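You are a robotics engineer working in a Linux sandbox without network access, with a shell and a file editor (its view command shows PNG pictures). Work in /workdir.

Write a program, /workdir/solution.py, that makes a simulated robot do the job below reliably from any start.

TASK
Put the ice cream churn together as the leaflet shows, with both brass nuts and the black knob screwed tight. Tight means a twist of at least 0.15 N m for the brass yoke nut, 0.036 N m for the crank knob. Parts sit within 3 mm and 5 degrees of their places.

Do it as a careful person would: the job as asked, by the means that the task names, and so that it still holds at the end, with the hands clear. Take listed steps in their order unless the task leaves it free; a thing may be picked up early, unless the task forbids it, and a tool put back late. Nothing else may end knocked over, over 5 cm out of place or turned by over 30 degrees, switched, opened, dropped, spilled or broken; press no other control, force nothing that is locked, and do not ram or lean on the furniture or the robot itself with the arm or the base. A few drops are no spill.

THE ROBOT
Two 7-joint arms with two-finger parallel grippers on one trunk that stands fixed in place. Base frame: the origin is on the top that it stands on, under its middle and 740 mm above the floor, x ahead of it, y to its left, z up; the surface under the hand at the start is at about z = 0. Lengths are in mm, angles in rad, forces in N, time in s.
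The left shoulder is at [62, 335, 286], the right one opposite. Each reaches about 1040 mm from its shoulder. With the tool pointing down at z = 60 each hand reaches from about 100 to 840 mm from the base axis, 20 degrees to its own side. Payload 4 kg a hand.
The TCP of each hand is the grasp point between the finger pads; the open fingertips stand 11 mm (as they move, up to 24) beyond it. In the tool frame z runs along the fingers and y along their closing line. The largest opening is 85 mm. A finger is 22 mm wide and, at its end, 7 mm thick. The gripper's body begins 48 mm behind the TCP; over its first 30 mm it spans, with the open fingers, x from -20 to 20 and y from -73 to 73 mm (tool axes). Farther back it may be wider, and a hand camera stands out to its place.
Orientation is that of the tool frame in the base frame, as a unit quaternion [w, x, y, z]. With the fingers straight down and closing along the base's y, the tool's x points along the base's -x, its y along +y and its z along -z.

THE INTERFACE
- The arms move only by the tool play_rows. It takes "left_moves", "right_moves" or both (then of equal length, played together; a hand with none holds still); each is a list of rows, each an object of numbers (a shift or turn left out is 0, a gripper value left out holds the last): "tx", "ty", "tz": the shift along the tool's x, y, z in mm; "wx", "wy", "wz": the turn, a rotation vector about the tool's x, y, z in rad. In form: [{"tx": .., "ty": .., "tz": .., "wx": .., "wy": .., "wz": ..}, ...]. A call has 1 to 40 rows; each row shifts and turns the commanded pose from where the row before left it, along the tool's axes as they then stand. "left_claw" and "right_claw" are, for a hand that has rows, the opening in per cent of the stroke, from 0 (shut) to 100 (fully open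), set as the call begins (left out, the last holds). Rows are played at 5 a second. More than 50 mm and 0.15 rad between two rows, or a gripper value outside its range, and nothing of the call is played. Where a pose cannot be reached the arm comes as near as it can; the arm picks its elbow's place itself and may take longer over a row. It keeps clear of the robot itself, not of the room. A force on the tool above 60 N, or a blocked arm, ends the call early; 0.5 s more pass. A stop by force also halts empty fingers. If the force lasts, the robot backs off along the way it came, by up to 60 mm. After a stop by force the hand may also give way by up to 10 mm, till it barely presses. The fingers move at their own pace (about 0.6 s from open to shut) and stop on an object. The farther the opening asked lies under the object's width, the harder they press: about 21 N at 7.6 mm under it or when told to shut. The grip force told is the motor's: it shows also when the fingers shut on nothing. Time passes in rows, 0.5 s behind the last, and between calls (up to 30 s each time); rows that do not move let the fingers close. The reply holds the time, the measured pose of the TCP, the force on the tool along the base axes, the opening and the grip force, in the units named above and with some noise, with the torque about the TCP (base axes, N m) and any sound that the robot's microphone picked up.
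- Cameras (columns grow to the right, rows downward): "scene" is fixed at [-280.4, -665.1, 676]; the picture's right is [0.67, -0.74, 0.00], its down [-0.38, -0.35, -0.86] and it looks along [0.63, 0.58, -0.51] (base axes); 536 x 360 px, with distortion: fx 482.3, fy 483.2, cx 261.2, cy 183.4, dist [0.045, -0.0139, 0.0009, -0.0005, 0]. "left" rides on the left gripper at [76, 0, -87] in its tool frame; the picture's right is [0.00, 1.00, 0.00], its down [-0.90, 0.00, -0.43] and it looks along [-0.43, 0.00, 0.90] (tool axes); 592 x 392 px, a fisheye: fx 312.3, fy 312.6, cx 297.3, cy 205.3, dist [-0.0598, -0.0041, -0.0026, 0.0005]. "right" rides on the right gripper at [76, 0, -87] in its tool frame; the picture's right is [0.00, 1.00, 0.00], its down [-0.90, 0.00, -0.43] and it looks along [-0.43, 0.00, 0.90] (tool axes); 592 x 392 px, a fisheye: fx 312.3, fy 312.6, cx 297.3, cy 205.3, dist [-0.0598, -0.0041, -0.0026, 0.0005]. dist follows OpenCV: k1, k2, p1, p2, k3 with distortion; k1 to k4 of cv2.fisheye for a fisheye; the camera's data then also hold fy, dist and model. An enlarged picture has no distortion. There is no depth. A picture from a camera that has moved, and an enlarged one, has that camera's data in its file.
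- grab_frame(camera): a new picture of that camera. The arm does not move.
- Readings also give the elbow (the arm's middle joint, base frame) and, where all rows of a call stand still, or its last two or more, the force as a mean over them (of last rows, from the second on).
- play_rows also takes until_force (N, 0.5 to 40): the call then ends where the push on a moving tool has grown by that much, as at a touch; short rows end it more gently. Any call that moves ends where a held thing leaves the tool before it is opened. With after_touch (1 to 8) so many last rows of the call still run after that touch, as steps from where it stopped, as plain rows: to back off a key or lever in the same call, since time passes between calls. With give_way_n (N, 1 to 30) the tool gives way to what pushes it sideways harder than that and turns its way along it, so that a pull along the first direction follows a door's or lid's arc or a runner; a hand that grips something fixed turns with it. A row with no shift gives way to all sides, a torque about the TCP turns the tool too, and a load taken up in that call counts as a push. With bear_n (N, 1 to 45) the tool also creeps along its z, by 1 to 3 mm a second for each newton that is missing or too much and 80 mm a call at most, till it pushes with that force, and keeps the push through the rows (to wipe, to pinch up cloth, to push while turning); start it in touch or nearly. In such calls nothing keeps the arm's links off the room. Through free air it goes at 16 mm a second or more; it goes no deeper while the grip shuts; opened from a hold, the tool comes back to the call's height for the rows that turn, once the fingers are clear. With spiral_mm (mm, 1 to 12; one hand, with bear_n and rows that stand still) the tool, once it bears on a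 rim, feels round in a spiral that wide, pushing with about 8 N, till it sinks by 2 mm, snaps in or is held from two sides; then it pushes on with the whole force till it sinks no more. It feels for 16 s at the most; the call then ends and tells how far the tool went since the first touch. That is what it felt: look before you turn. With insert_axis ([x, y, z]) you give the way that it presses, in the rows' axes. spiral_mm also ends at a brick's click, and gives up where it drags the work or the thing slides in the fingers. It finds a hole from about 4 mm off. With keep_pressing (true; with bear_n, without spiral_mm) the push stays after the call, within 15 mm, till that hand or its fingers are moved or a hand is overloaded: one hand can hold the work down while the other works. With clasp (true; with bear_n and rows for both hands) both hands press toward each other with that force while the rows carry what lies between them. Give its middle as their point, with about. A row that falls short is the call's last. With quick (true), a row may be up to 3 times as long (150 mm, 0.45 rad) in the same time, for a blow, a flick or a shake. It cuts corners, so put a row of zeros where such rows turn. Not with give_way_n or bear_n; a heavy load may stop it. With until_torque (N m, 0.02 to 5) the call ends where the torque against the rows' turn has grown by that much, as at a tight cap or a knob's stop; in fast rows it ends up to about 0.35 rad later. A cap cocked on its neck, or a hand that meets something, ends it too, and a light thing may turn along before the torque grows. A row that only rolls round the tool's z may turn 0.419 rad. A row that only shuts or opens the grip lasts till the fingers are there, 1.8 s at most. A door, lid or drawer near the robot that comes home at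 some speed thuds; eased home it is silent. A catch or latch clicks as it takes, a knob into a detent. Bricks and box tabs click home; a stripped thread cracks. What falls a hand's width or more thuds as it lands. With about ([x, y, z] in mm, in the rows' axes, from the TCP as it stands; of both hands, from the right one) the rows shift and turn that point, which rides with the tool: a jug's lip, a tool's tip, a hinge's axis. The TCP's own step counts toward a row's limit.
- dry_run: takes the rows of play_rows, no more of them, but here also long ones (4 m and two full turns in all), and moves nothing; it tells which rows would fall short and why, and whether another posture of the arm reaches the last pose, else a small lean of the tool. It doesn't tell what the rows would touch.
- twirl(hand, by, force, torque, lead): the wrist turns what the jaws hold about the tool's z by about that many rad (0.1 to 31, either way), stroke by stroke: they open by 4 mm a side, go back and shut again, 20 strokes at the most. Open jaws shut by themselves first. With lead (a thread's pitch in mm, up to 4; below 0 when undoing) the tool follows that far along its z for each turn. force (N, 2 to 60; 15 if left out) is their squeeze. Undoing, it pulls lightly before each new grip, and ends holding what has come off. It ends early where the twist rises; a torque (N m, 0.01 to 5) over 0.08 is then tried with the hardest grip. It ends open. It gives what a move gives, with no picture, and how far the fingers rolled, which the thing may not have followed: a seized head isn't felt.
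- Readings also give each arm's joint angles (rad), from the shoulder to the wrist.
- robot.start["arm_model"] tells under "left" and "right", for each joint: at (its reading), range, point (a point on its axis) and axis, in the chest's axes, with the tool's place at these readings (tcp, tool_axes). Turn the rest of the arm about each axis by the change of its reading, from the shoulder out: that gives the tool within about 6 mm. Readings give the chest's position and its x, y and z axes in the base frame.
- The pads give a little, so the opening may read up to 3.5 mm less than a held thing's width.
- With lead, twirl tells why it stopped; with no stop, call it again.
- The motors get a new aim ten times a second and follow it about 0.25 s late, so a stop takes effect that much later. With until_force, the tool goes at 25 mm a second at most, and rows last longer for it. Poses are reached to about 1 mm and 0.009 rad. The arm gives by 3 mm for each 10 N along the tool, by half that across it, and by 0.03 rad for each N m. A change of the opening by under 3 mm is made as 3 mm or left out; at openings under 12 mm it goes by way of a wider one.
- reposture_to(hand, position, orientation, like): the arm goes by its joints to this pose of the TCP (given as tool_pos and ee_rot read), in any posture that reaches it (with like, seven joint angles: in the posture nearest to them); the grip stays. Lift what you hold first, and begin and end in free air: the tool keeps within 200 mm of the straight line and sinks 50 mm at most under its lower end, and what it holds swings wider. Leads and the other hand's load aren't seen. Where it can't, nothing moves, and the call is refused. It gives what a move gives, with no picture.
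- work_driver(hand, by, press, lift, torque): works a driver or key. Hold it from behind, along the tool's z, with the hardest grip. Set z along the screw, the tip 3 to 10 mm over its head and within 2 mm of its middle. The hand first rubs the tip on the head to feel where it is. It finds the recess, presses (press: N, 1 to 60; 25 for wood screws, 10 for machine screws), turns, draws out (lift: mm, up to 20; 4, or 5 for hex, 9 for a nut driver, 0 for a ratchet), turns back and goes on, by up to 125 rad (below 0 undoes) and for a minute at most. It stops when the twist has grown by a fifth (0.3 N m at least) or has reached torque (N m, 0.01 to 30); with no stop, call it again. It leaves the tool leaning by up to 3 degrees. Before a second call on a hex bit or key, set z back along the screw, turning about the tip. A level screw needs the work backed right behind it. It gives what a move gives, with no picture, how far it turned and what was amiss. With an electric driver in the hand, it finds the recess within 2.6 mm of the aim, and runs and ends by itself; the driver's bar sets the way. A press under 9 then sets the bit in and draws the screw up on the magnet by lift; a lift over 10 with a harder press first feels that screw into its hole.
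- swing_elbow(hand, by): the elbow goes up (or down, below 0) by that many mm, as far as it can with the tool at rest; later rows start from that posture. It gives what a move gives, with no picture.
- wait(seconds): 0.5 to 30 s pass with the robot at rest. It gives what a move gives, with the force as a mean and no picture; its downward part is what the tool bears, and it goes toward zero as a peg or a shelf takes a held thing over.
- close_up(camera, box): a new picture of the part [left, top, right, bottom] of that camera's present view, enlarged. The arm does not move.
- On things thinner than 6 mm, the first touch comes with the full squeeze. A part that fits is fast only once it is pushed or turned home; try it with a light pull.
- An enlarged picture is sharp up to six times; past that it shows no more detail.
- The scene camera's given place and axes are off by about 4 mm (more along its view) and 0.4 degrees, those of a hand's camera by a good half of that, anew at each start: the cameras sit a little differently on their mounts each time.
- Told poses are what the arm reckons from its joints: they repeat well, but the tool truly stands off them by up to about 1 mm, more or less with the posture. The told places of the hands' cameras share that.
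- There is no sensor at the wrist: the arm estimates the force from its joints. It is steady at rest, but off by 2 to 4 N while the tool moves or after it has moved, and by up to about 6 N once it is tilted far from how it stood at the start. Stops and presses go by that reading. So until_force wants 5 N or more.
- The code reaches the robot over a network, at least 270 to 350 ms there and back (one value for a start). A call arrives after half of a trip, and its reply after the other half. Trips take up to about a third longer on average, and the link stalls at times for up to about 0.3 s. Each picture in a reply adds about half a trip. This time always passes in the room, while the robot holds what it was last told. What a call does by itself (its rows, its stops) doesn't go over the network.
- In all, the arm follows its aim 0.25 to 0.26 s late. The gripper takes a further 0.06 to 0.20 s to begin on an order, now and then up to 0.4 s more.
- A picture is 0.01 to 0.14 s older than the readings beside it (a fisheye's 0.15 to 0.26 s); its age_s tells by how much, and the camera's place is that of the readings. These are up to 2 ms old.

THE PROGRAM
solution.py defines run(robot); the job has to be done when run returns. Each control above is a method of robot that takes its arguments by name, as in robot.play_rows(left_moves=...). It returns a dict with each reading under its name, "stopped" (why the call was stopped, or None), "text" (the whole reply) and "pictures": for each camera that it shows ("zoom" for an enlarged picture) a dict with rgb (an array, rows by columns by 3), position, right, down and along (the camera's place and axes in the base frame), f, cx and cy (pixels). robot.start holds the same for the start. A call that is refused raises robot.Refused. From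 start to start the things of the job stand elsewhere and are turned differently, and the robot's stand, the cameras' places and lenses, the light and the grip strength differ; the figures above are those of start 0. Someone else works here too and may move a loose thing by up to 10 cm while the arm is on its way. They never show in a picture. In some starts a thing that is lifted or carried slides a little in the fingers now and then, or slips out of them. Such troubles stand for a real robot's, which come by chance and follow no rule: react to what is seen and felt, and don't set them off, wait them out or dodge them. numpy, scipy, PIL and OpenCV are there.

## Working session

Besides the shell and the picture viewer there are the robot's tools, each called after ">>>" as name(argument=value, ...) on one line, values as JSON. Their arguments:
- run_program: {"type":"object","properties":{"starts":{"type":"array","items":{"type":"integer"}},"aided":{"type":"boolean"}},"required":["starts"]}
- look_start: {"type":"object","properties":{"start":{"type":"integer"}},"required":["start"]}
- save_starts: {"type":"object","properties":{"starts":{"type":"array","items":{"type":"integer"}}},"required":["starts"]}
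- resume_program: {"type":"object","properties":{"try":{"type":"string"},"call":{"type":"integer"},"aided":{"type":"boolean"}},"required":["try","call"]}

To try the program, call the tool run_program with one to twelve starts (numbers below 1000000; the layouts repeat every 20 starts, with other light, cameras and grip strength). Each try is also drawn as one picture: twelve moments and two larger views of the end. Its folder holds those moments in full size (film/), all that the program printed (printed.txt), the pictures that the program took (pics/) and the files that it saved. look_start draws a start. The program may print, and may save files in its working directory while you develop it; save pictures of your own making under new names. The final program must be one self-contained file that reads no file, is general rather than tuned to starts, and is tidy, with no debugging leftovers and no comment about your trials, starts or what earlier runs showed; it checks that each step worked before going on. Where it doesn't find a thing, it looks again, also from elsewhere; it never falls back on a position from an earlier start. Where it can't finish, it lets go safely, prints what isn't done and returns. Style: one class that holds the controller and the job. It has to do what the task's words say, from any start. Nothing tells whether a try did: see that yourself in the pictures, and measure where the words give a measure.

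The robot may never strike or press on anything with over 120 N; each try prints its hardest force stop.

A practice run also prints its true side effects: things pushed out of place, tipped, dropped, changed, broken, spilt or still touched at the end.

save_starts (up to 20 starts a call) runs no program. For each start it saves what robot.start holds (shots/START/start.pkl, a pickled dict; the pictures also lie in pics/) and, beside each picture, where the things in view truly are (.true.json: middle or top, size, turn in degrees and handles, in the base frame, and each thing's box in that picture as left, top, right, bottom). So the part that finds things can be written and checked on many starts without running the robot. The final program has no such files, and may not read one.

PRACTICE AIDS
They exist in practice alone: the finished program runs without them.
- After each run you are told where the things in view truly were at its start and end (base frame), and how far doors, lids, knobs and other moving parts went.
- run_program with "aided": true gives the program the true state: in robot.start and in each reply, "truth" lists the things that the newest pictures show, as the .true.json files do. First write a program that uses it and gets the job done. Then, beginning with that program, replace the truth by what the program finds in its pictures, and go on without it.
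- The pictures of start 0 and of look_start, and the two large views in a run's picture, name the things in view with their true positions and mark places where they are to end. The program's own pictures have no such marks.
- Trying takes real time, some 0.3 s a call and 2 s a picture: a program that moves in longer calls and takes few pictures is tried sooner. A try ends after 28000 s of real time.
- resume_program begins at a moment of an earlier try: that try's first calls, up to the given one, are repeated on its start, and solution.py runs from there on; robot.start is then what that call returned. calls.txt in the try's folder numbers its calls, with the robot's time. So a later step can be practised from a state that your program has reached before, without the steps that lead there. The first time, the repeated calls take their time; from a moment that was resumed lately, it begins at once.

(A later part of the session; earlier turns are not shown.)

```bash
cd /workdir; grep -n "LOAD" runs/047_*/log.txt | cut -c1-170 | head -30; for s in 63 76; do echo == $s; grep -B12 -A12 "PRINT Setback: the left arm stopped" runs/047_start$s/log.txt | cut -c1-260; done
```

```text
runs/047_start60/log.txt:38:[146 257s r393]  LOAD off 136 [335.0, 258.0, 63.0] 0
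runs/047_start60/log.txt:40:[147 258s r393]  LOAD off 136 [335.0, 258.0, 63.0] 0
runs/047_start66/log.txt:32:[149 275s r382]  LOAD off 104 [558.0, 351.0, 29.0] 90
runs/047_start66/log.txt:34:[150 277s r383]  LOAD off 104 [558.0, 351.0, 29.0] 90
runs/047_start66/log.txt:48:[253 446s r477]  LOAD off 4 [222.0, 543.0, 297.0] 1
runs/047_start66/log.txt:50:[256 457s r484]   LOAD off 4 [222.0, 543.0, 75.0] 1
runs/047_start66/log.txt:51:[257 457s r485]   LOAD off 4 [222.0, 543.0, 75.0] 1
runs/047_start77/log.txt:45:[147 257s r377]  LOAD off 184 [454.0, 416.0, 63.0] 0
runs/047_start77/log.txt:48:[148 258s r378]  LOAD off 184 [454.0, 416.0, 63.0] 0
== 63
[140 240s r372]  contrast 0.070
[140 240s r372] in_place -> can False (221.1,274.2,29.2 l90.1 h87)
[140 240s r372] pick can
[144 261s r383]  reach left (496.4,422.2,72.0 l150.0 h-174) pitch -90 direct False open 74 w 58 [-2.3 -1.3 -1.7  1.8 -0.9  1.1 -2.4]
[149 267s r389] pick -> False w 57.1 ag 0.69
[149 267s r389] set_down
[150 267s r390]  dry left hand would fall short: row 16, 17, 18 (row 16: joint 1, 7 at its end (1 is at the shoulder); short by 50.0 mm and 0.0 rad; another posture of the arm reaches the last pose)
[155 286s r400]  reach left (231.5,570.9,67.0 l150.0 h-84) [-3.1 -1.4 -1.5  1.9 -0.9  1.5 -3. ]
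[157 287s r403]  look_in_hand -> change 2.6 score 0.59 first 0.58 (225.5,557.8,54.3 l90.3 h-171) err[0.1 0.6 0.1] ttilt90 tyaw-175.0 w 57.1
[158 289s r404]  REACH ['left hand out of reach, approached as far as the arm can: row 1 (row 1: joint 1 at its end (1 is at the shoulder); short by 9.0 mm and 0.052 rad)']
[158 289s r404]  !! set_down the left arm stopped short: out of reach
[158 289s r404]     best agreement 0.59
[158 289s r404] PRINT Setback: the left arm stopped short: out of reach.
[158 289s r404] insert can
[158 289s r404]  reach NO PLAN None
[158 289s r404]  set_down
[159 289s r405]   dry left hand would fall short: row 5, 6 (row 5: joint 1, 7 at its end (1 is at the shoulder); short by 34.0 mm and 0.0 rad; another posture of the arm reaches the last pose)
[160 289s r405]   dry left hand would fall short: row 19, 20, 21 (row 19: joint 1, 7 at its end (1 is at the shoulder); short by 62.0 mm and 0.0 rad; another posture of the arm reaches the last pose)
[161 289s r405]   dry left hand would fall short: row 6, 7, 8 (row 6: joint 1, 7 at its end (1 is at the shoulder); short by 47.0 mm and 0.122 rad; another posture of the arm reaches the last pose)
[162 289s r406]   dry left hand would fall short: row 19, 20, 21, 22 (row 19: joint 1, 7 at its end (1 is at the shoulder); short by 82.0 mm and 0.209 rad; another posture of the arm reaches the last pose)
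[163 289s r406]   dry left hand would fall short: row 7, 8 (row 7: joint 1 at its end (1 is at the shoulder); short by 35.0 mm and 0.0 rad; another posture of the arm reaches the last pose)
[164 289s r406]   dry left hand would fall short: row 20, 21, 22 (row 20: joint 1, 7 at its end (1 is at the shoulder); short by 62.0 mm and 0.0 rad; another posture of the arm reaches the last pose)
[165 289s r407]   dry left hand would fall short: row 6, 7, 8 (row 6: joint 1, 7 at its end (1 is at the shoulder); short by 47.0 mm and 0.122 rad; another posture of the arm reaches the last pose)
[166 289s r407]   dry left hand would fall short: row 20, 21, 22, 23 (row 20: joint 1, 7 at its end (1 is at the shoulder); short by 82.0 mm and 0.209 rad; another posture of the arm reaches the last pose)
[167 289s r408]   dry left hand would fall short: row 5, 6, 7, 8, 9, 10, 11, 12, 13, 14, 15, 16, 17, 18, 19, 20 (row 5: joint 1 at its end (1 is at the shoulder); short by 2.0 mm and 0.419 rad; another posture of the arm reaches the last pose)
== 76
[248 431s r485] locate cover
[266 461s r503]  measure -> cover (265.1,325.8,9.0 l0.0 h1) 0.75 err[ 0.1 -0.2  0. ] ttilt0 tyaw-126.0
[266 461s r503] in_place -> cover False (262.0,28.8,9.0 l0.0 h-85)
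[266 461s r503] pick cover
[270 483s r516]  reach left (279.9,327.0,80.9 l165.0 h-175) pitch 15 direct True open 40 w 24 [ 2.2 -1.2  1.5  2.3  1.   1.4  1.7]
[275 489s r519] pick -> True w 24.1 ag 0.89
[275 489s r519] insert cover
[276 489s r519]  dry left hand would fall short: row 8 (row 8: joint 1 at its end (1 is at the shoulder); short by 5.0 mm and 0.0 rad; another posture of the arm reaches the last pose)
[277 489s r520]  dry left hand would fall short: row 15, 16, 17, 18, 19, 20, 21, 22, 23 (row 15: joint 1, 7 at its end (1 is at the shoulder); short by 3.0 mm and 0.07 rad; another posture of the arm reaches the last pose)
[282 500s r525]  reach left (278.3,63.7,241.0 l165.0 h-177) [ 2.9 -0.8  1.6  1.8  0.5  1.4  1.6]
[286 504s r528]   REACH ['left hand out of reach, approached as far as the arm can: row 2 (row 2: joint 1 at its end (1 is at the shoulder); short by 7.0 mm and 0.0 rad)']
[286 504s r528]   !! sight_seat the left arm stopped short: out of reach
[286 504s r528] PRINT Setback: the left arm stopped short: out of reach.
[286 504s r528] insert cover
[287 504s r528]  dry left hand would fall short: row 7 (row 7: joint 1 at its end (1 is at the shoulder); short by 6.0 mm and 0.0 rad; another posture of the arm reaches the last pose)
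[288 504s r529]  dry left hand would fall short: row 15, 16, 17, 18, 19, 20, 21, 22, 23 (row 15: joint 1, 7 at its end (1 is at the shoulder); short by 0.0 mm and 0.279 rad; another posture of the arm reaches the last pose)
[289 504s r529]  dry left hand would fall short: row 8 (row 8: joint 1 at its end (1 is at the shoulder); short by 6.0 mm and 0.0 rad; another posture of the arm reaches the last pose)
[290 504s r529]  dry left hand would fall short: row 15, 16, 17, 18, 19, 20, 21, 22, 23, 24 (row 15: joint 1, 7 at its end (1 is at the shoulder); short by 1.0 mm and 0.297 rad; another posture of the arm reaches the last pose)
[291 504s r529]  dry left hand would fall short: row 8 (row 8: joint 1 at its end (1 is at the shoulder); short by 6.0 mm and 0.0 rad; another posture of the arm reaches the last pose)
[292 504s r530]  dry left hand would fall short: row 16, 17, 18, 19, 20, 21, 22, 23, 24 (row 16: joint 1, 7 at its end (1 is at the shoulder); short by 1.0 mm and 0.279 rad; another posture of the arm reaches the last pose)
[293 504s r530]  dry left hand would fall short: row 9 (row 9: joint 1 at its end (1 is at the shoulder); short by 6.0 mm and 0.0 rad; another posture of the arm reaches the last pose)
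[294 504s r530]  dry left hand would fall short: row 16, 17, 18, 19, 20, 21, 22, 23, 24, 25 (row 16: joint 1, 7 at its end (1 is at the shoulder); short by 1.0 mm and 0.401 rad; another posture of the arm reaches the last pose)
[299 513s r533]  reach left (277.4,66.5,241.0 l165.0 h-147) [ 2.8 -0.6  1.6  1.9  0.4  1.2  1.3]
[306 521s r539]  sight_seat -> (272.5,63.7,116.0 l0.0 h12) [271.6  62.9 183.2] [('0.83', '(272.1,63.4,14.3 l0.2 h12)'), ('0.62', '(270.7,62.7,18.2 l0.3 h29)')]
[308 522s r541]  look_in_hand -> change 1.4 score 0.82 first 0.81 (273.1,61.9,202.7 l0.7 h30) err[ 0.1  0.  -0.3] ttilt1 tyaw-98.0 w 24.1
```

```bash
cd /workdir; wc -l src/*.py; cat dev/build.sh
```

```text
   241 src/a_geom.py
   170 src/b_parts.py
   167 src/c_fit.py
   189 src/cs_search.py
    78 src/d_arm.py
   200 src/e_plan.py
   949 src/f_job.py
  1994 total
#!/bin/bash
cd /workdir; cat src/*.py "$@" > solution.py; python3 -m py_compile solution.py && wc -l solution.py
```

```bash
cd /workdir; cat src/d_arm.py
```

```text
# ---------------------------------------------------------------- the arms

def arm_layout(model, chest):
    """Shoulder, link lengths, joint senses and limits, from the arm's model stretched upright."""
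    points = np.array([*model["point"], model["tcp"]], float)
    axes = np.array(model["axis"], float)
    for joint, angle in enumerate(model["at"]):
        back = turn(-angle * axes[joint], points[joint])
        points[joint + 1:] = apply(back, points[joint + 1:])
        axes[joint + 1:] = axes[joint + 1:] @ back[:3, :3].T
    limits = np.array(model["range"])[:, 1]
    limits[:6:2] = np.minimum(limits[:6:2], 2.4)    # keeps the rolling joints off their ends
    return Record(shoulder=np.r_[points[0, :2], points[1, 2]] + chest, links=np.diff(points[1::2, 2]),
                  senses=np.sign(axes[:, 1] + axes[:, 2]), limits=limits)


def euler_angles(matrices):
    """Both sets of z-y-z angles of rotation matrices."""
    first = np.arctan2(matrices[..., 1, 2], matrices[..., 0, 2])
    second = np.arccos(np.clip(matrices[..., 2, 2], -1, 1))
    third = np.arctan2(matrices[..., 2, 1], -matrices[..., 2, 0])
    return wrap(np.stack([np.stack([first, second, third], -1),
                          np.stack([first + np.pi, -second, third + np.pi], -1)], -2))


def postures(arm, poses):
    """Joint angles (pose, posture, joint) that reach the poses with the elbow up, and the room that
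    each posture leaves to the limits, in rad."""
    poses = np.asarray(poses)[:, None]
    upper, fore, hand = arm.links
    line = poses[..., :3, 3] - hand * poses[..., :3, 2] - arm.shoulder
    span, line = norm(line)[..., None], unit(line)
    near = np.minimum((upper ** 2 - fore ** 2 + span ** 2) / (2 * span), upper - 0.01)
    up = unit(Z - line * line[..., 2:])
    out = np.cross(up, line) * np.sign(arm.shoulder[1])
    swing = np.arange(-30, 61, 15)[:, None] * DEG
    elbow = near * line + np.sqrt(upper ** 2 - near ** 2) * (np.cos(swing) * up + np.sin(swing) * out)
    first, second = unit(elbow), unit(span * line - elbow)
    hinge = unit(np.cross(first, second))
    shoulder, forearm = (np.stack([np.cross(hinge, link), hinge, link], -1) for link in (first, second))
    bend = np.arccos(np.clip((first * second).sum(-1), -1, 1))[..., None]
    inner = euler_angles(shoulder)
    outer = euler_angles(forearm.swapaxes(-1, -2) @ poses[..., :3, :3] * (-1, -1, 1))
    joints = np.concatenate([np.concatenate([inner[..., i, :], bend, outer[..., j, :]], -1)
                             for i, j in product((0, 1), (0, 1))], 1) * arm.senses
    room = (arm.limits - np.abs(joints)).min(-1)
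    return joints, np.minimum(room, (upper + fore - 8 - span[..., 0]) / 120)


def between(start, goal, step=45, angle=0.14, long_way=False):
    """Poses from start (left out) to goal along a straight line, swinging and rolling evenly."""
    swing = swing_between(start[:3, 2], goal[:3, 2])
    roll = heading(inverse(turn(swing) @ start) @ goal)
    roll -= long_way * np.copysign(2 * np.pi, roll)
    line = goal[:3, 3] - start[:3, 3]
    count = int(max(1, np.ceil(norm(line) / step), np.ceil(np.hypot(norm(swing), roll) / angle)))
    return [shift(line * part) @ turn(swing * part, start[:3, 3]) @ start @ turn(Z * roll * part)
            for part in np.arange(1, count + 1) / count]


def rows_through(poses):
    """The rows that lead from the first pose through the others."""
    steps = (inverse(a) @ b for a, b in zip(poses, poses[1:]))
    return [dict(zip(("tx", "ty", "tz", "wx", "wy", "wz"), map(float, (*step[:3, 3], *rotvec(step)))))
            for step in steps]


def box_gaps(boxes, tool, columns):
    """For each box of a hand, the gap to the nearest of the points (3 x n); below 0 if one is inside."""
    back = inverse(tool).astype(np.float32)
    x, y, z = back[:3, :3] @ columns + back[:3, 3:]
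    near = (np.abs(x - 20) < 115) & (np.abs(y) < 115) & (np.abs(z + 170) < 235)
    low = np.where(boxes[:, 0] == 0, (0, -99, 0), boxes[:, 0])
    gaps = [np.maximum(low[:, k, None] - values, values - boxes[:, 1, k, None])
            for k, values in enumerate((x[near], np.abs(y[near]), z[near]))]
    return np.maximum(np.maximum(gaps[0], gaps[1]), gaps[2]).min(1, initial=100)
```

```bash
cd /workdir; sed -n 1,480p src/f_job.py
```

```text
# ---------------------------------------------------------------- the job

ORDER = ("can", "dasher", "cover", "yoke", *NUTS, "crank", "knob")

# For each part: the height of its foot when it is put in place, and when it first meets the churn.
SEATS = {"can": (14, 144), "dasher": (18, 144), "cover": (116, 183), "yoke": (124, 164),
         NUTS[0]: (136, 144), NUTS[1]: (136, 144), "crank": (159, 183), "knob": (175.3, 183)}
SCREWED_DOWN = {NUTS[0]: 129.5, NUTS[1]: 129.5, "knob": 171.2}
LEVEL_DOUBT = (0.003, 0.003, 0.1, 3, 3, 0.7)
ALL_ROUND = np.arange(0, 360, 30) * DEG
FINE = (2, 1.2, 0.7, 0.4, 0.25, 0.25)
TRUNK = (-100, 0)


class ChurnBuilder:
    """Drives the robot and does the job. A step that goes wrong raises RuntimeError and is tried anew."""

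    def __init__(self, robot):
        self.robot, self.state = robot, robot.start
        self.arms, self.cameras = {}, {}
        for hand in HANDS:
            picture = robot.start["pictures"][hand]
            self.arms[hand] = arm_layout(robot.start["arm_model"][hand], robot.start["chest position"])
            self.cameras[hand] = Record(lens=make_view(picture, None), offset=np.eye(4),
                                        mount=inverse(self.tool(hand)) @ told_pose(picture))
        self.things = catalogue()
        self.pillars = robot_shape([arm.shoulder for arm in self.arms.values()]).cloud
        self.stud, self.stud_sides = stud_shape(), {}
        self.mounted, self.offered = set(), set()
        self.load = self.holder = None
        self.parked, self.mishaps = set(), dict.fromkeys(HANDS, 0)
        self.first_views = []

    # ------------------------------------------------------------ the arms

    def call(self, name, **arguments):
        reply = getattr(self.robot, name)(**arguments)
        if "clock" in reply:
            self.state = reply
        return reply

    def tool(self, hand):
        w, x, y, z = self.state[hand + "_ee_rot"]
        return frame(*Rotation.from_quat([x, y, z, w]).as_matrix().T, self.state[hand + "_tool_pos"])

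    def opening(self, hand):
        return self.state[hand + "_gripper_width"]

    def joints(self, hand):
        return np.array(self.state[hand + "_joint angles"])

    def carries(self, hand):
        return self.load is not None and self.load.hand == hand

    def free_hands(self):
        return [hand for hand in HANDS if not self.carries(hand) and hand != self.holder]

    def play(self, hand, rows, opening=None, **options):
        """Plays rows. Tells whether a touch ended them."""
        if opening is not None:
            options[hand + "_claw"] = float(np.clip(100 * opening / WIDE_OPEN, 0, 100))
        self.parked.discard(hand)
        for first in range(0, len(rows), 40):
            reply = self.call("play_rows", **{hand + "_moves": rows[first:first + 40]}, **options)
            short = "out of reach" in reply["text"]
            if reply["stopped"] or short:
                break
        self.check_load(hand, reply["stopped"])
        if short or reply["stopped"] and not options.keys() & {"until_force", "bear_n"}:
            raise RuntimeError(f"the {hand} arm stopped short: {reply['stopped'] or 'out of reach'}")
        return bool(reply["stopped"])

    def check_load(self, hand, stopped):
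        if self.carries(hand):
            if stopped:
                self.call("wait", seconds=0.5)
            if self.opening(hand) < self.load.site.width - 5:
                name, self.load = self.load.name, None
                raise RuntimeError(f"the {name} slipped out of the fingers")

    def move(self, hand, *goals, step=45, **options):
        """Goes in straight lines through the goals."""
        poses = [self.tool(hand)]
        for goal in goals:
            if not np.allclose(goal, poses[-1], atol=1e-3):
                poses += between(poses[-1], goal, step)
        return len(poses) > 1 and self.play(hand, rows_through(poses), **options)

    def roll(self, hand, angle, **options):
        count = int(abs(angle) / 0.41) + 1
        self.play(hand, [{"wz": float(angle / count)}] * count, **options)

    def set_fingers(self, hand, opening):
        self.play(hand, [{}], opening)

    def feel_down(self, hand, *goals):
        """Goes slowly through the goals, on a way that should be free."""
        if self.move(hand, *goals, until_force=12):
            self.move(hand, shift(0, 0, 8) @ self.tool(hand))
            raise RuntimeError(f"the {hand} hand met something on its way")

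    def others(self, *skipped):
        """The things whose places are known, but for the boards and those skipped."""
        return [(item.body, item.pose, 0.5) for name, item in self.things.items()
                if item.pose is not None and name not in (*BOARDS, *skipped)]

    def boards(self):
        return [self.things[name].pose for name in BOARDS if self.things[name].pose is not None]

    def scene(self, *skipped, extra=()):
        clouds = [apply(pose, body.cloud) for body, pose, _ in self.others(*skipped)]
        cloud = np.vstack([self.pillars, *extra, *clouds])
        return Record(cloud=cloud, columns=cloud.T.astype(np.float32, "C"), tree=cKDTree(cloud), boards=self.boards())

    def cargo(self, name, held):
        cloud = self.things[name].body.cloud
        return apply(held, cloud[::len(cloud) // 400 + 1])

    def effort(self, hand, tools):
        """What it costs a hand to go to each of these poses."""
        tools, start = np.asarray(tools), self.tool(hand)
        swing = np.array([angle_between(start, tool) for tool in tools])
        far = np.abs(tools[:, 1, 3] - self.arms[hand].shoulder[1]) / 400
        return strain(self.arms[hand], tools) + 0.15 * swing + far + 0.7 * (hand in self.parked)

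    def can_follow(self, hand, poses):
        rows = rows_through([self.tool(hand), *poses])
        return "would fall short" not in self.call("dry_run", **{hand + "_moves": rows})["text"]

    def travel(self, plan, may_swing=True):
        """Takes a hand up, across and down to the plan's goal, if from there it can go on through
        the poses that the plan holds under `then`, and up again."""
        hand, arm, tool, scene = plan.hand, self.arms[plan.hand], self.tool(plan.hand), self.scene()
        load = self.cargo(self.load.name, self.load.held) if self.carries(hand) else None
        width = self.opening(hand) if plan.opening is None else plan.opening
        exits = ways_out(scene, arm, tool, self.opening(hand), load)[1]
        room, entries = ways_out(scene, arm, plan.goal, width, load)
        if room < -1:
            return False
        onward = [*plan.then, *(shift(0, 0, 80) @ pose for pose in plan.then[-1:])]

        def winding(path):
            roll = sum(row["wz"] for row in rows_through(path))
            return max(abs(self.joints(hand)[6] + arm.senses[6] * roll), 2) + 0.1 * abs(roll)

        for out, back in product(exits, entries):
            paths = [way_across(scene, arm, out[-1], back[-1], width, load, long_way) for long_way in (False, True)]
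            for path in sorted(filter(None, paths), key=winding):
                if self.can_follow(hand, [*out[1:], *path[:-1:3], path[-1], *back[::-1], *onward]):
                    self.move(hand, *out, path[0], step=25)
                    self.move(hand, *path[1:], opening=plan.opening, step=45 if load is None else 23)
                    return self.descend(plan, back)
        up, over = (raised(paths[-1][-1], CEILING + 120, width, load) for paths in (exits, entries))
        return (may_swing and self.swing(hand, [*exits[-1], up], [over, *entries[-1][::-1], *onward])
                and self.descend(plan, entries[-1]))

    def descend(self, plan, way_out):
        """Follows a way out backwards, feeling for anything in the way."""
        self.move(plan.hand, way_out[-1])
        if plan.opening is not None and abs(self.opening(plan.hand) - plan.opening) > 2.5:
            self.set_fingers(plan.hand, plan.opening)
        if not np.allclose(way_out[-1], plan.goal):
            self.feel_down(plan.hand, *way_out[-2::-1])
        return True

    def swing(self, hand, rise, path):
        """Lifts a hand, and takes it by its joints to the start of a path, in a posture that suits all of that."""
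        joints, room = postures(self.arms[hand], path)
        room = room.min(0) * (np.abs(np.diff(joints, axis=0)).max((0, 2)) < 3)
        if room.max() <= 0 or not self.can_follow(hand, rise[1:]):
            return False
        self.move(hand, *rise, step=25)
        cost = 0.1 * np.abs(joints[0] - self.joints(hand)).sum(-1) + norm(joints[0, :, :6:2])
        like = joints[0, (cost - 4 * np.minimum(room, 0.5) + 100 * (room <= 0)).argmin()]
        return self.reposture(hand, path[0], like) and self.can_follow(hand, path[1:])

    def reposture(self, hand, goal, like):
        x, y, z, w = Rotation.from_matrix(goal[:3, :3]).as_quat().tolist()
        try:
            self.call("reposture_to", hand=hand, position=goal[:3, 3].tolist(), orientation=[w, x, y, z],
                      like=like.tolist())
        except self.robot.Refused:
            return False
        self.check_load(hand, self.state["stopped"])
        return norm(self.tool(hand)[:3, 3] - goal[:3, 3]) < 5

    def park(self, hand):
        """Takes a hand out of the way, to its own side, and there unwinds the arm's rolling joints."""
        if hand in self.parked or hand == self.holder:
            return
        side = np.sign(self.arms[hand].shoulder[1])
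        for place, yaw in product(((480, 540, 400), (320, 560, 390)), (-150, 150, 90, -90)):
            goal = pointing_down(np.multiply(place, (1, side, 1)), side * yaw * DEG)
            if self.travel(Record(hand=hand, goal=goal, then=(), opening=None if self.carries(hand) else WIDE_OPEN)):
                plain = min(postures(self.arms[hand], [goal])[0][0], key=lambda joints: norm(joints[:6:2]))
                for _ in range(3):
                    if norm((plain - self.joints(hand))[:6:2]) > 1:
                        self.reposture(hand, goal, plain)
                self.parked.add(hand)
                return
        raise RuntimeError(f"the {hand} hand finds no way aside")

    def reach_first(self, plans, tries=10):
        """Travels to the goal of the first plan that works out, with the other hand out of the way."""
        failed = []
        for _, plan in plans:
            if any(plan.hand == other.hand and angle_between(plan.goal, other.goal) < 0.4
                   and norm(plan.goal[:3, 3] - other.goal[:3, 3]) < 130 for other in failed):
                continue
            self.park(HANDS[plan.hand == HANDS[0]])
            if self.travel(plan, may_swing=not self.carries(plan.hand)):
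                return plan
            failed.append(plan)
            if len(failed) == tries:
                break
        for plan in failed:
            if self.carries(plan.hand) and self.travel(plan):
                return plan
        return None

    # ------------------------------------------------------------ looking

    def picture(self, hand, centre, radius=None, settle=True):
        """A hand camera's enlarged view of a ball, or a wide one round its centre."""
        if settle:
            self.call("wait", seconds=0.5)
        camera, tool = self.cameras[hand], self.tool(hand)
        camera.lens.pose = tool @ camera.mount @ camera.offset
        size = np.array(camera.lens.image.shape[1::-1])
        half = 135
        if radius is not None:
            span = np.arcsin(min(1, radius / norm(centre - camera.lens.pose[:3, 3])))
            half = np.clip(camera.lens.focal[0] * span, 50, 170)
        middle = np.clip(project(camera.lens, np.array([centre], float))[0], half, size - half)
        box = [int(edge) for edge in (*(middle - half), *(middle + half))]
        picture = self.call("close_up", camera=hand, box=box)["pictures"]["zoom"]
        fingers = hand_shape(hand_boxes(self.opening(hand))[:5])
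        view = make_view(picture, told_pose(picture) @ camera.offset, [(fingers, tool, 0.5)])
        view.told, view.hand = told_pose(picture), hand
        return view

    def face(self, eye, target, hands=None, yaws=range(0, 360, 30)):
        """Brings the camera of a free hand to the eye point, facing the target. Gives that hand."""
        scene, options = self.scene(), []
        sight = unit(np.subtract(target, eye))
        for hand in hands or self.free_hands():
            for yaw, pitch in product(yaws, (-15, 0, 15, 30, 45)):
                tool = pointing_down((0, 0, 0), yaw * DEG, pitch * DEG)
                x, y, z = sight @ tool[:3, :3]
                ahead, aside = np.arctan2(-x, z) / DEG, np.arcsin(y) / DEG
                if 0 < ahead < 33 and abs(aside) < 20:
                    tool[:3, 3] = eye - apply(tool, self.cameras[hand].mount[:3, 3])
                    cost = (abs(ahead - 16) + abs(aside)) / 35 + abs(pitch) / 60 + self.effort(hand, [tool])[0]
                    options.append((cost, Record(hand=hand, goal=tool, then=(), opening=WIDE_OPEN)))
        plans = cheapest_first(options, lambda plan: crowding(clearance(scene, plan.goal, WIDE_OPEN) - 5))
        plan = self.reach_first(plans, 4)
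        return plan and plan.hand

    def survey(self, attempt=0):
        """Wide views of the whole table, from other places at each further attempt."""
        rows, views = ((300, 440), (480, 230), (350, 560), (560, 200))[attempt], []
        for k, y in enumerate(range(-380, 541, 80)):
            spot = np.array([rows[k % 2], y, 0.0])
            if hand := self.face(spot + 448 * Z, spot):
                views.append(self.picture(hand, spot))
        if len(views) < 2:
            raise RuntimeError("the hands cannot get a view of the table")
        return views

    def set_up(self):
        """Finds the pail, learns from it how the cameras sit, and finds everything else."""
        self.clear_hands()
        views = self.first_views = self.survey(bool(self.first_views))
        self.take_stock(views, ("pail", "leaflet"))
        pail = self.things["pail"]
        if pail.pose is None:
            raise RuntimeError("the pail is not to be seen")
        for hand in sorted(HANDS, key=self.parked.__contains__):
            centre, round_views = apply(pail.pose, (0, 0, 100)), []
            for yaw in (45, 135, 225, 315):
                if self.face(centre - 76 * compass(yaw * DEG) + 265 * Z, centre, [hand], [yaw]):
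                    round_views.append(self.picture(hand, centre, 115))
            pose, offset = calibrate(pail.body, with_lugs(pail.pose, round_views), round_views)
            if len(round_views) < 3 or agreement(pail.body, pose, round_views)[0] < 0.6:
                raise RuntimeError("the pail is not where it was")
            self.cameras[hand].offset = offset
            self.note("pail", pose)
        for view in views:
            view.pose = view.told @ self.cameras[view.hand].offset
        self.things["leaflet"].pose = None
        self.take_stock(views, ("leaflet", "basket", *BOARDS))
        self.take_stock(views, [name for name in self.things if name in ORDER])

    def loose_things(self):
        return [name for name in self.things if name not in self.mounted and not (self.load and self.load.name == name)]

    def note(self, name, pose):
        """Notes a thing's pose. What is mounted goes along with a pail that has moved."""
        item = self.things[name]
        if name == "pail":
            old = pose if item.pose is None else item.pose
            pose = upright(pose[:3, 3] * (1, 1, 0), heading(old) + wrap(heading(pose) - heading(old), np.pi))
            step = pose @ inverse(old)
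            if norm(pose[:3, 3] - old[:3, 3]) + 90 * abs(heading(step)) > 3:
                for part in self.mounted:
                    self.things[part].pose = step @ self.things[part].pose
        item.pose = pose

    def still_there(self, name, views):
        """Whether the views leave no doubt that a thing is where it was, or hardly show that place."""
        item, others = self.things[name], self.others(name)
        views = [view for view in views if in_picture(view, project(view, apply(item.pose, [item.body.centre])), 30)[0]
                 and len(visible_edges(item.body, item.pose, view, others)) > 25]
        if len(views) < 2:
            return True
        if name == "pail":
            return self.follow_pail(item.pose, views)
        return best_fit(item.body, [item.pose], views, (0.05, 0.05, 0.1, 3, 3, 2) if item.grips else LEVEL_DOUBT,
                        others)[1] > 0.3

    def follow_pail(self, start, views):
        """Notes the pail's pose if it is near this start; its lugs, or the yoke on them, tell its heading."""
        pail, yoke = self.things["pail"], self.things["yoke"].body
        loose = self.others("pail", *self.mounted)
        starts = [start, *(shift(8 * compass(angle * DEG)) @ start for angle in range(0, 360, 60))]
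        pose = best_fit(pail.body, starts, views, LEVEL_DOUBT, loose)[0]
        if "yoke" in self.mounted:
            starts = [pose @ upright(Z * LUG_TOP, spin * DEG) for spin in range(0, 180, 3)]
            scores = np.array([agreement(yoke, seat, views, loose, 1.5)[0] for seat in starts])
            seat = best_fit(yoke, [starts[0], starts[scores.argmax()]], views, LEVEL_DOUBT, loose)[0]
            pose = upright(pose[:3, 3], heading(seat))
        else:
            pose = fit(pail.body, with_lugs(pose, views), views, LEVEL_DOUBT, loose)
        mounted = [(self.things[name].body, pose @ inverse(pail.pose) @ self.things[name].pose, 0.5)
                   for name in self.mounted]
        found = agreement(pail.body, pose, views, loose + mounted)[0] > 0.36
        if found:
            self.note("pail", pose)
        return found

    def take_stock(self, views, names, wanted=None):
        """Searches the views for those of the things that are not where they were, hardest for the one wanted."""
        gone = [name for name in names if self.things[name].pose is None or not self.still_there(name, views)]
        if not gone:
            return
        for name in set(gone) - {"pail"}:
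            self.things[name].pose = None
        volume = edge_volume(views)
        for name in gone:
            item, others = self.things[name], self.others(name, *(self.mounted if name == "pail" else ()))
            if name in BOARDS:
                others += [(item.body, pose, 0.5) for pose in self.boards()]
            boards = self.boards() if item.grips else ()
            pose, score = search(volume, views, item, item.rests, others, boards)
            if name == wanted and score < 0.85:
                fresh = [changes(view, self.first_views) for view in views]
                fallen = search(edge_volume(fresh), fresh, item, item.rests + tumbles(item), others, boards)
                if fallen[1] > min(score, 0.6):
                    pose, score = fallen
            if score > 0.48:
                self.note(name, pose)
                if name == "pail":
                    self.follow_pail(pose, views)

    def look_round(self, name):
        """Close and wide views of a thing from three sides."""
        item, others = self.things[name], self.others(name)
        centre, close, wide = apply(item.pose, item.body.centre), [], []
        top = centre + Z * (apply(item.pose, item.body.corners)[:, 2].max() - centre[2])
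        for side in (90, 180, 270, 0, 135, 315, 225, 45):
            eye = centre + 75 * compass(side * DEG) + Z * max(345 - centre[2], 2.2 * item.body.radius)
            if any(hidden(body.solids, apply(inverse(pose), [top]), apply(inverse(pose), eye), 0)[0]
                   for body, pose, _ in others if name not in self.mounted):
                continue
            if hand := self.face(eye, centre):
                close.append(self.picture(hand, centre, item.body.radius + 12))
                wide.append(self.picture(hand, centre, settle=False))
            if len(close) == 3:
                break
        return close, wide

    def inspect(self, name):
        """Measures a thing's pose from close by, and sees whether its neighbours are still there.
        Tells whether it was where it was thought to be."""
        close, wide = self.look_round(name)
        if len(close) < 2:
            self.rule_out(name)
            return False
        neighbours = [other for other in self.loose_things() if other != name and self.things[other].pose is not None
                      and (other == "pail" or self.things[other].grips)]
        if not all([self.still_there(other, wide) for other in neighbours]):
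            self.take_stock(self.survey(), self.loose_things())
            return False
        if name in self.mounted:
            self.anchor(close, wide)
        pose, score = self.measure(name, close)
        if score > 0.38:
            self.note(name, pose)
            if name == "can" and name not in self.mounted:
                self.find_mouth(close)
            return True
        self.rule_out(name)
        self.take_stock(wide, [name], name)
        return False

    def anchor(self, close, wide):
        """Corrects each close view's pose by where the wide view taken with it shows the pail."""
        pail = self.things["pail"]
        for near, far in zip(close, wide):
            seen = fit(pail.body, pail.pose, [far], (0.01, 0.01, 0.01, 2, 2, 2), self.others("pail"))
            near.pose = pail.pose @ inverse(seen) @ near.pose

    def rule_out(self, name):
        item = self.things[name]
        item.ruled_out, item.pose = [item.pose, *item.ruled_out[:1]], None
        self.mounted.discard(name)

    def find_mouth(self, views):
        """Tells the can's ends apart: their outlines are alike, but the closed one looks plain."""
        can, others = self.things["can"], self.others("can")
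        disc = np.vstack([circle(radius, 108, sides=24) for radius in (6, 12, 17, 21)])
        ways = sorted((can.pose, can.pose @ turn(X * np.pi, 54 * Z)), key=lambda pose: pose[0, 2] - 3 * pose[2, 2])
        for pose, other in (ways, ways[::-1]):
            if pose[2, 2] < 0.8:
                end = apply(pose, 108 * Z)
                hand = self.face(end + 220 * pose[:3, 2] + 300 * Z, end)
                views = [self.picture(hand, end, 80)] if hand else []
            seen = [fit(can.body, pose, [view], (0.01, 0.01, 0.01, 2, 2, 1), others) for view in views]
            contrasts = [contrast(view, apply(where, disc), others) for view, where in zip(views, seen)]
            if any(contrasts):
                can.pose = pose if max(contrasts) > 0.14 else other
                return

    def measure(self, name, views):
        """A part's pose in the views and how well it fits them; level if that fits as well."""
        item, others = self.things[name], self.others(name)
        starts = [item.pose]
        if name == "crank" and item.pose[2, 3] > LUG_TOP:
            starts = [item.pose @ turn(Z * spin * DEG) for spin in range(0, 360, 15)]
        elif name in SCREWED_DOWN and item.pose[2, 3] > LUG_TOP:
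            starts += [shift(0, 0, z - item.pose[2, 3]) @ item.pose for z in (SCREWED_DOWN[name], SEATS[name][0])]
        doubt = (0.15, 0.15, 0.15, 4, 4, 4)
        pose, score = best_fit(item.body, starts, views, doubt, others)
        if name not in self.mounted and name not in ("can", "dasher") and item.pose[2, 3] < LUG_TOP:
            rivals = [fit(item.body, start, views, doubt, others) for start in other_ways_up(item, pose)]
            rival = max(rivals, key=lambda rival: evidence(item.body, rival, views, others))
            if evidence(item.body, rival, views, others) > 1.1 * evidence(item.body, pose, views, others):
                pose, score = rival, agreement(item.body, rival, views, others)[0]
        if abs(pose[2, 2]) > 0.97:
            level = turn(swing_between(pose[:3, 2], Z * pose[2, 2]), apply(pose, item.body.centre)) @ pose
            level = fit(item.body, level, views, (0.002, 0.002, 0.1, 3, 3, 3), others)
            if agreement(item.body, level, views, others)[0] > score - 0.02:
                pose = level
        foot = apply(pose, item.body.corners)[:, 2].min()
        floor = BOARD_TOP if foot > BOARD_TOP / 2 + 1 else 0
        if abs(foot - floor) < 4 and name not in self.mounted:
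            pose = shift(0, 0, floor - foot) @ pose
        return pose, score

    def locate(self, name):
        """Makes sure where a part is, searching its place on the churn and the table if need be."""
        item = self.things[name]
        for attempt in range(5):
            if attempt == 2 and name in self.offered:
                item.pose = self.seat(name)[0]
            elif attempt:
                self.take_stock(self.survey(attempt - 1), self.loose_things(), name)
            for _ in range(2):
                if item.pose is not None and self.inspect(name):
                    item.ruled_out = []
                    return
            item.pose = None
        raise RuntimeError(f"the {name} is not to be found")

    def look_in_hand(self):
        """Measures how the load sits in the fingers. Gives how far it is from what was thought, in mm."""
        load, body = self.load, self.things[self.load.name].body
        before = self.tool(load.hand) @ load.held
        view = self.picture(load.hand, apply(before, body.centre), body.radius + 8)
        tool, others = self.tool(load.hand), self.others()
```

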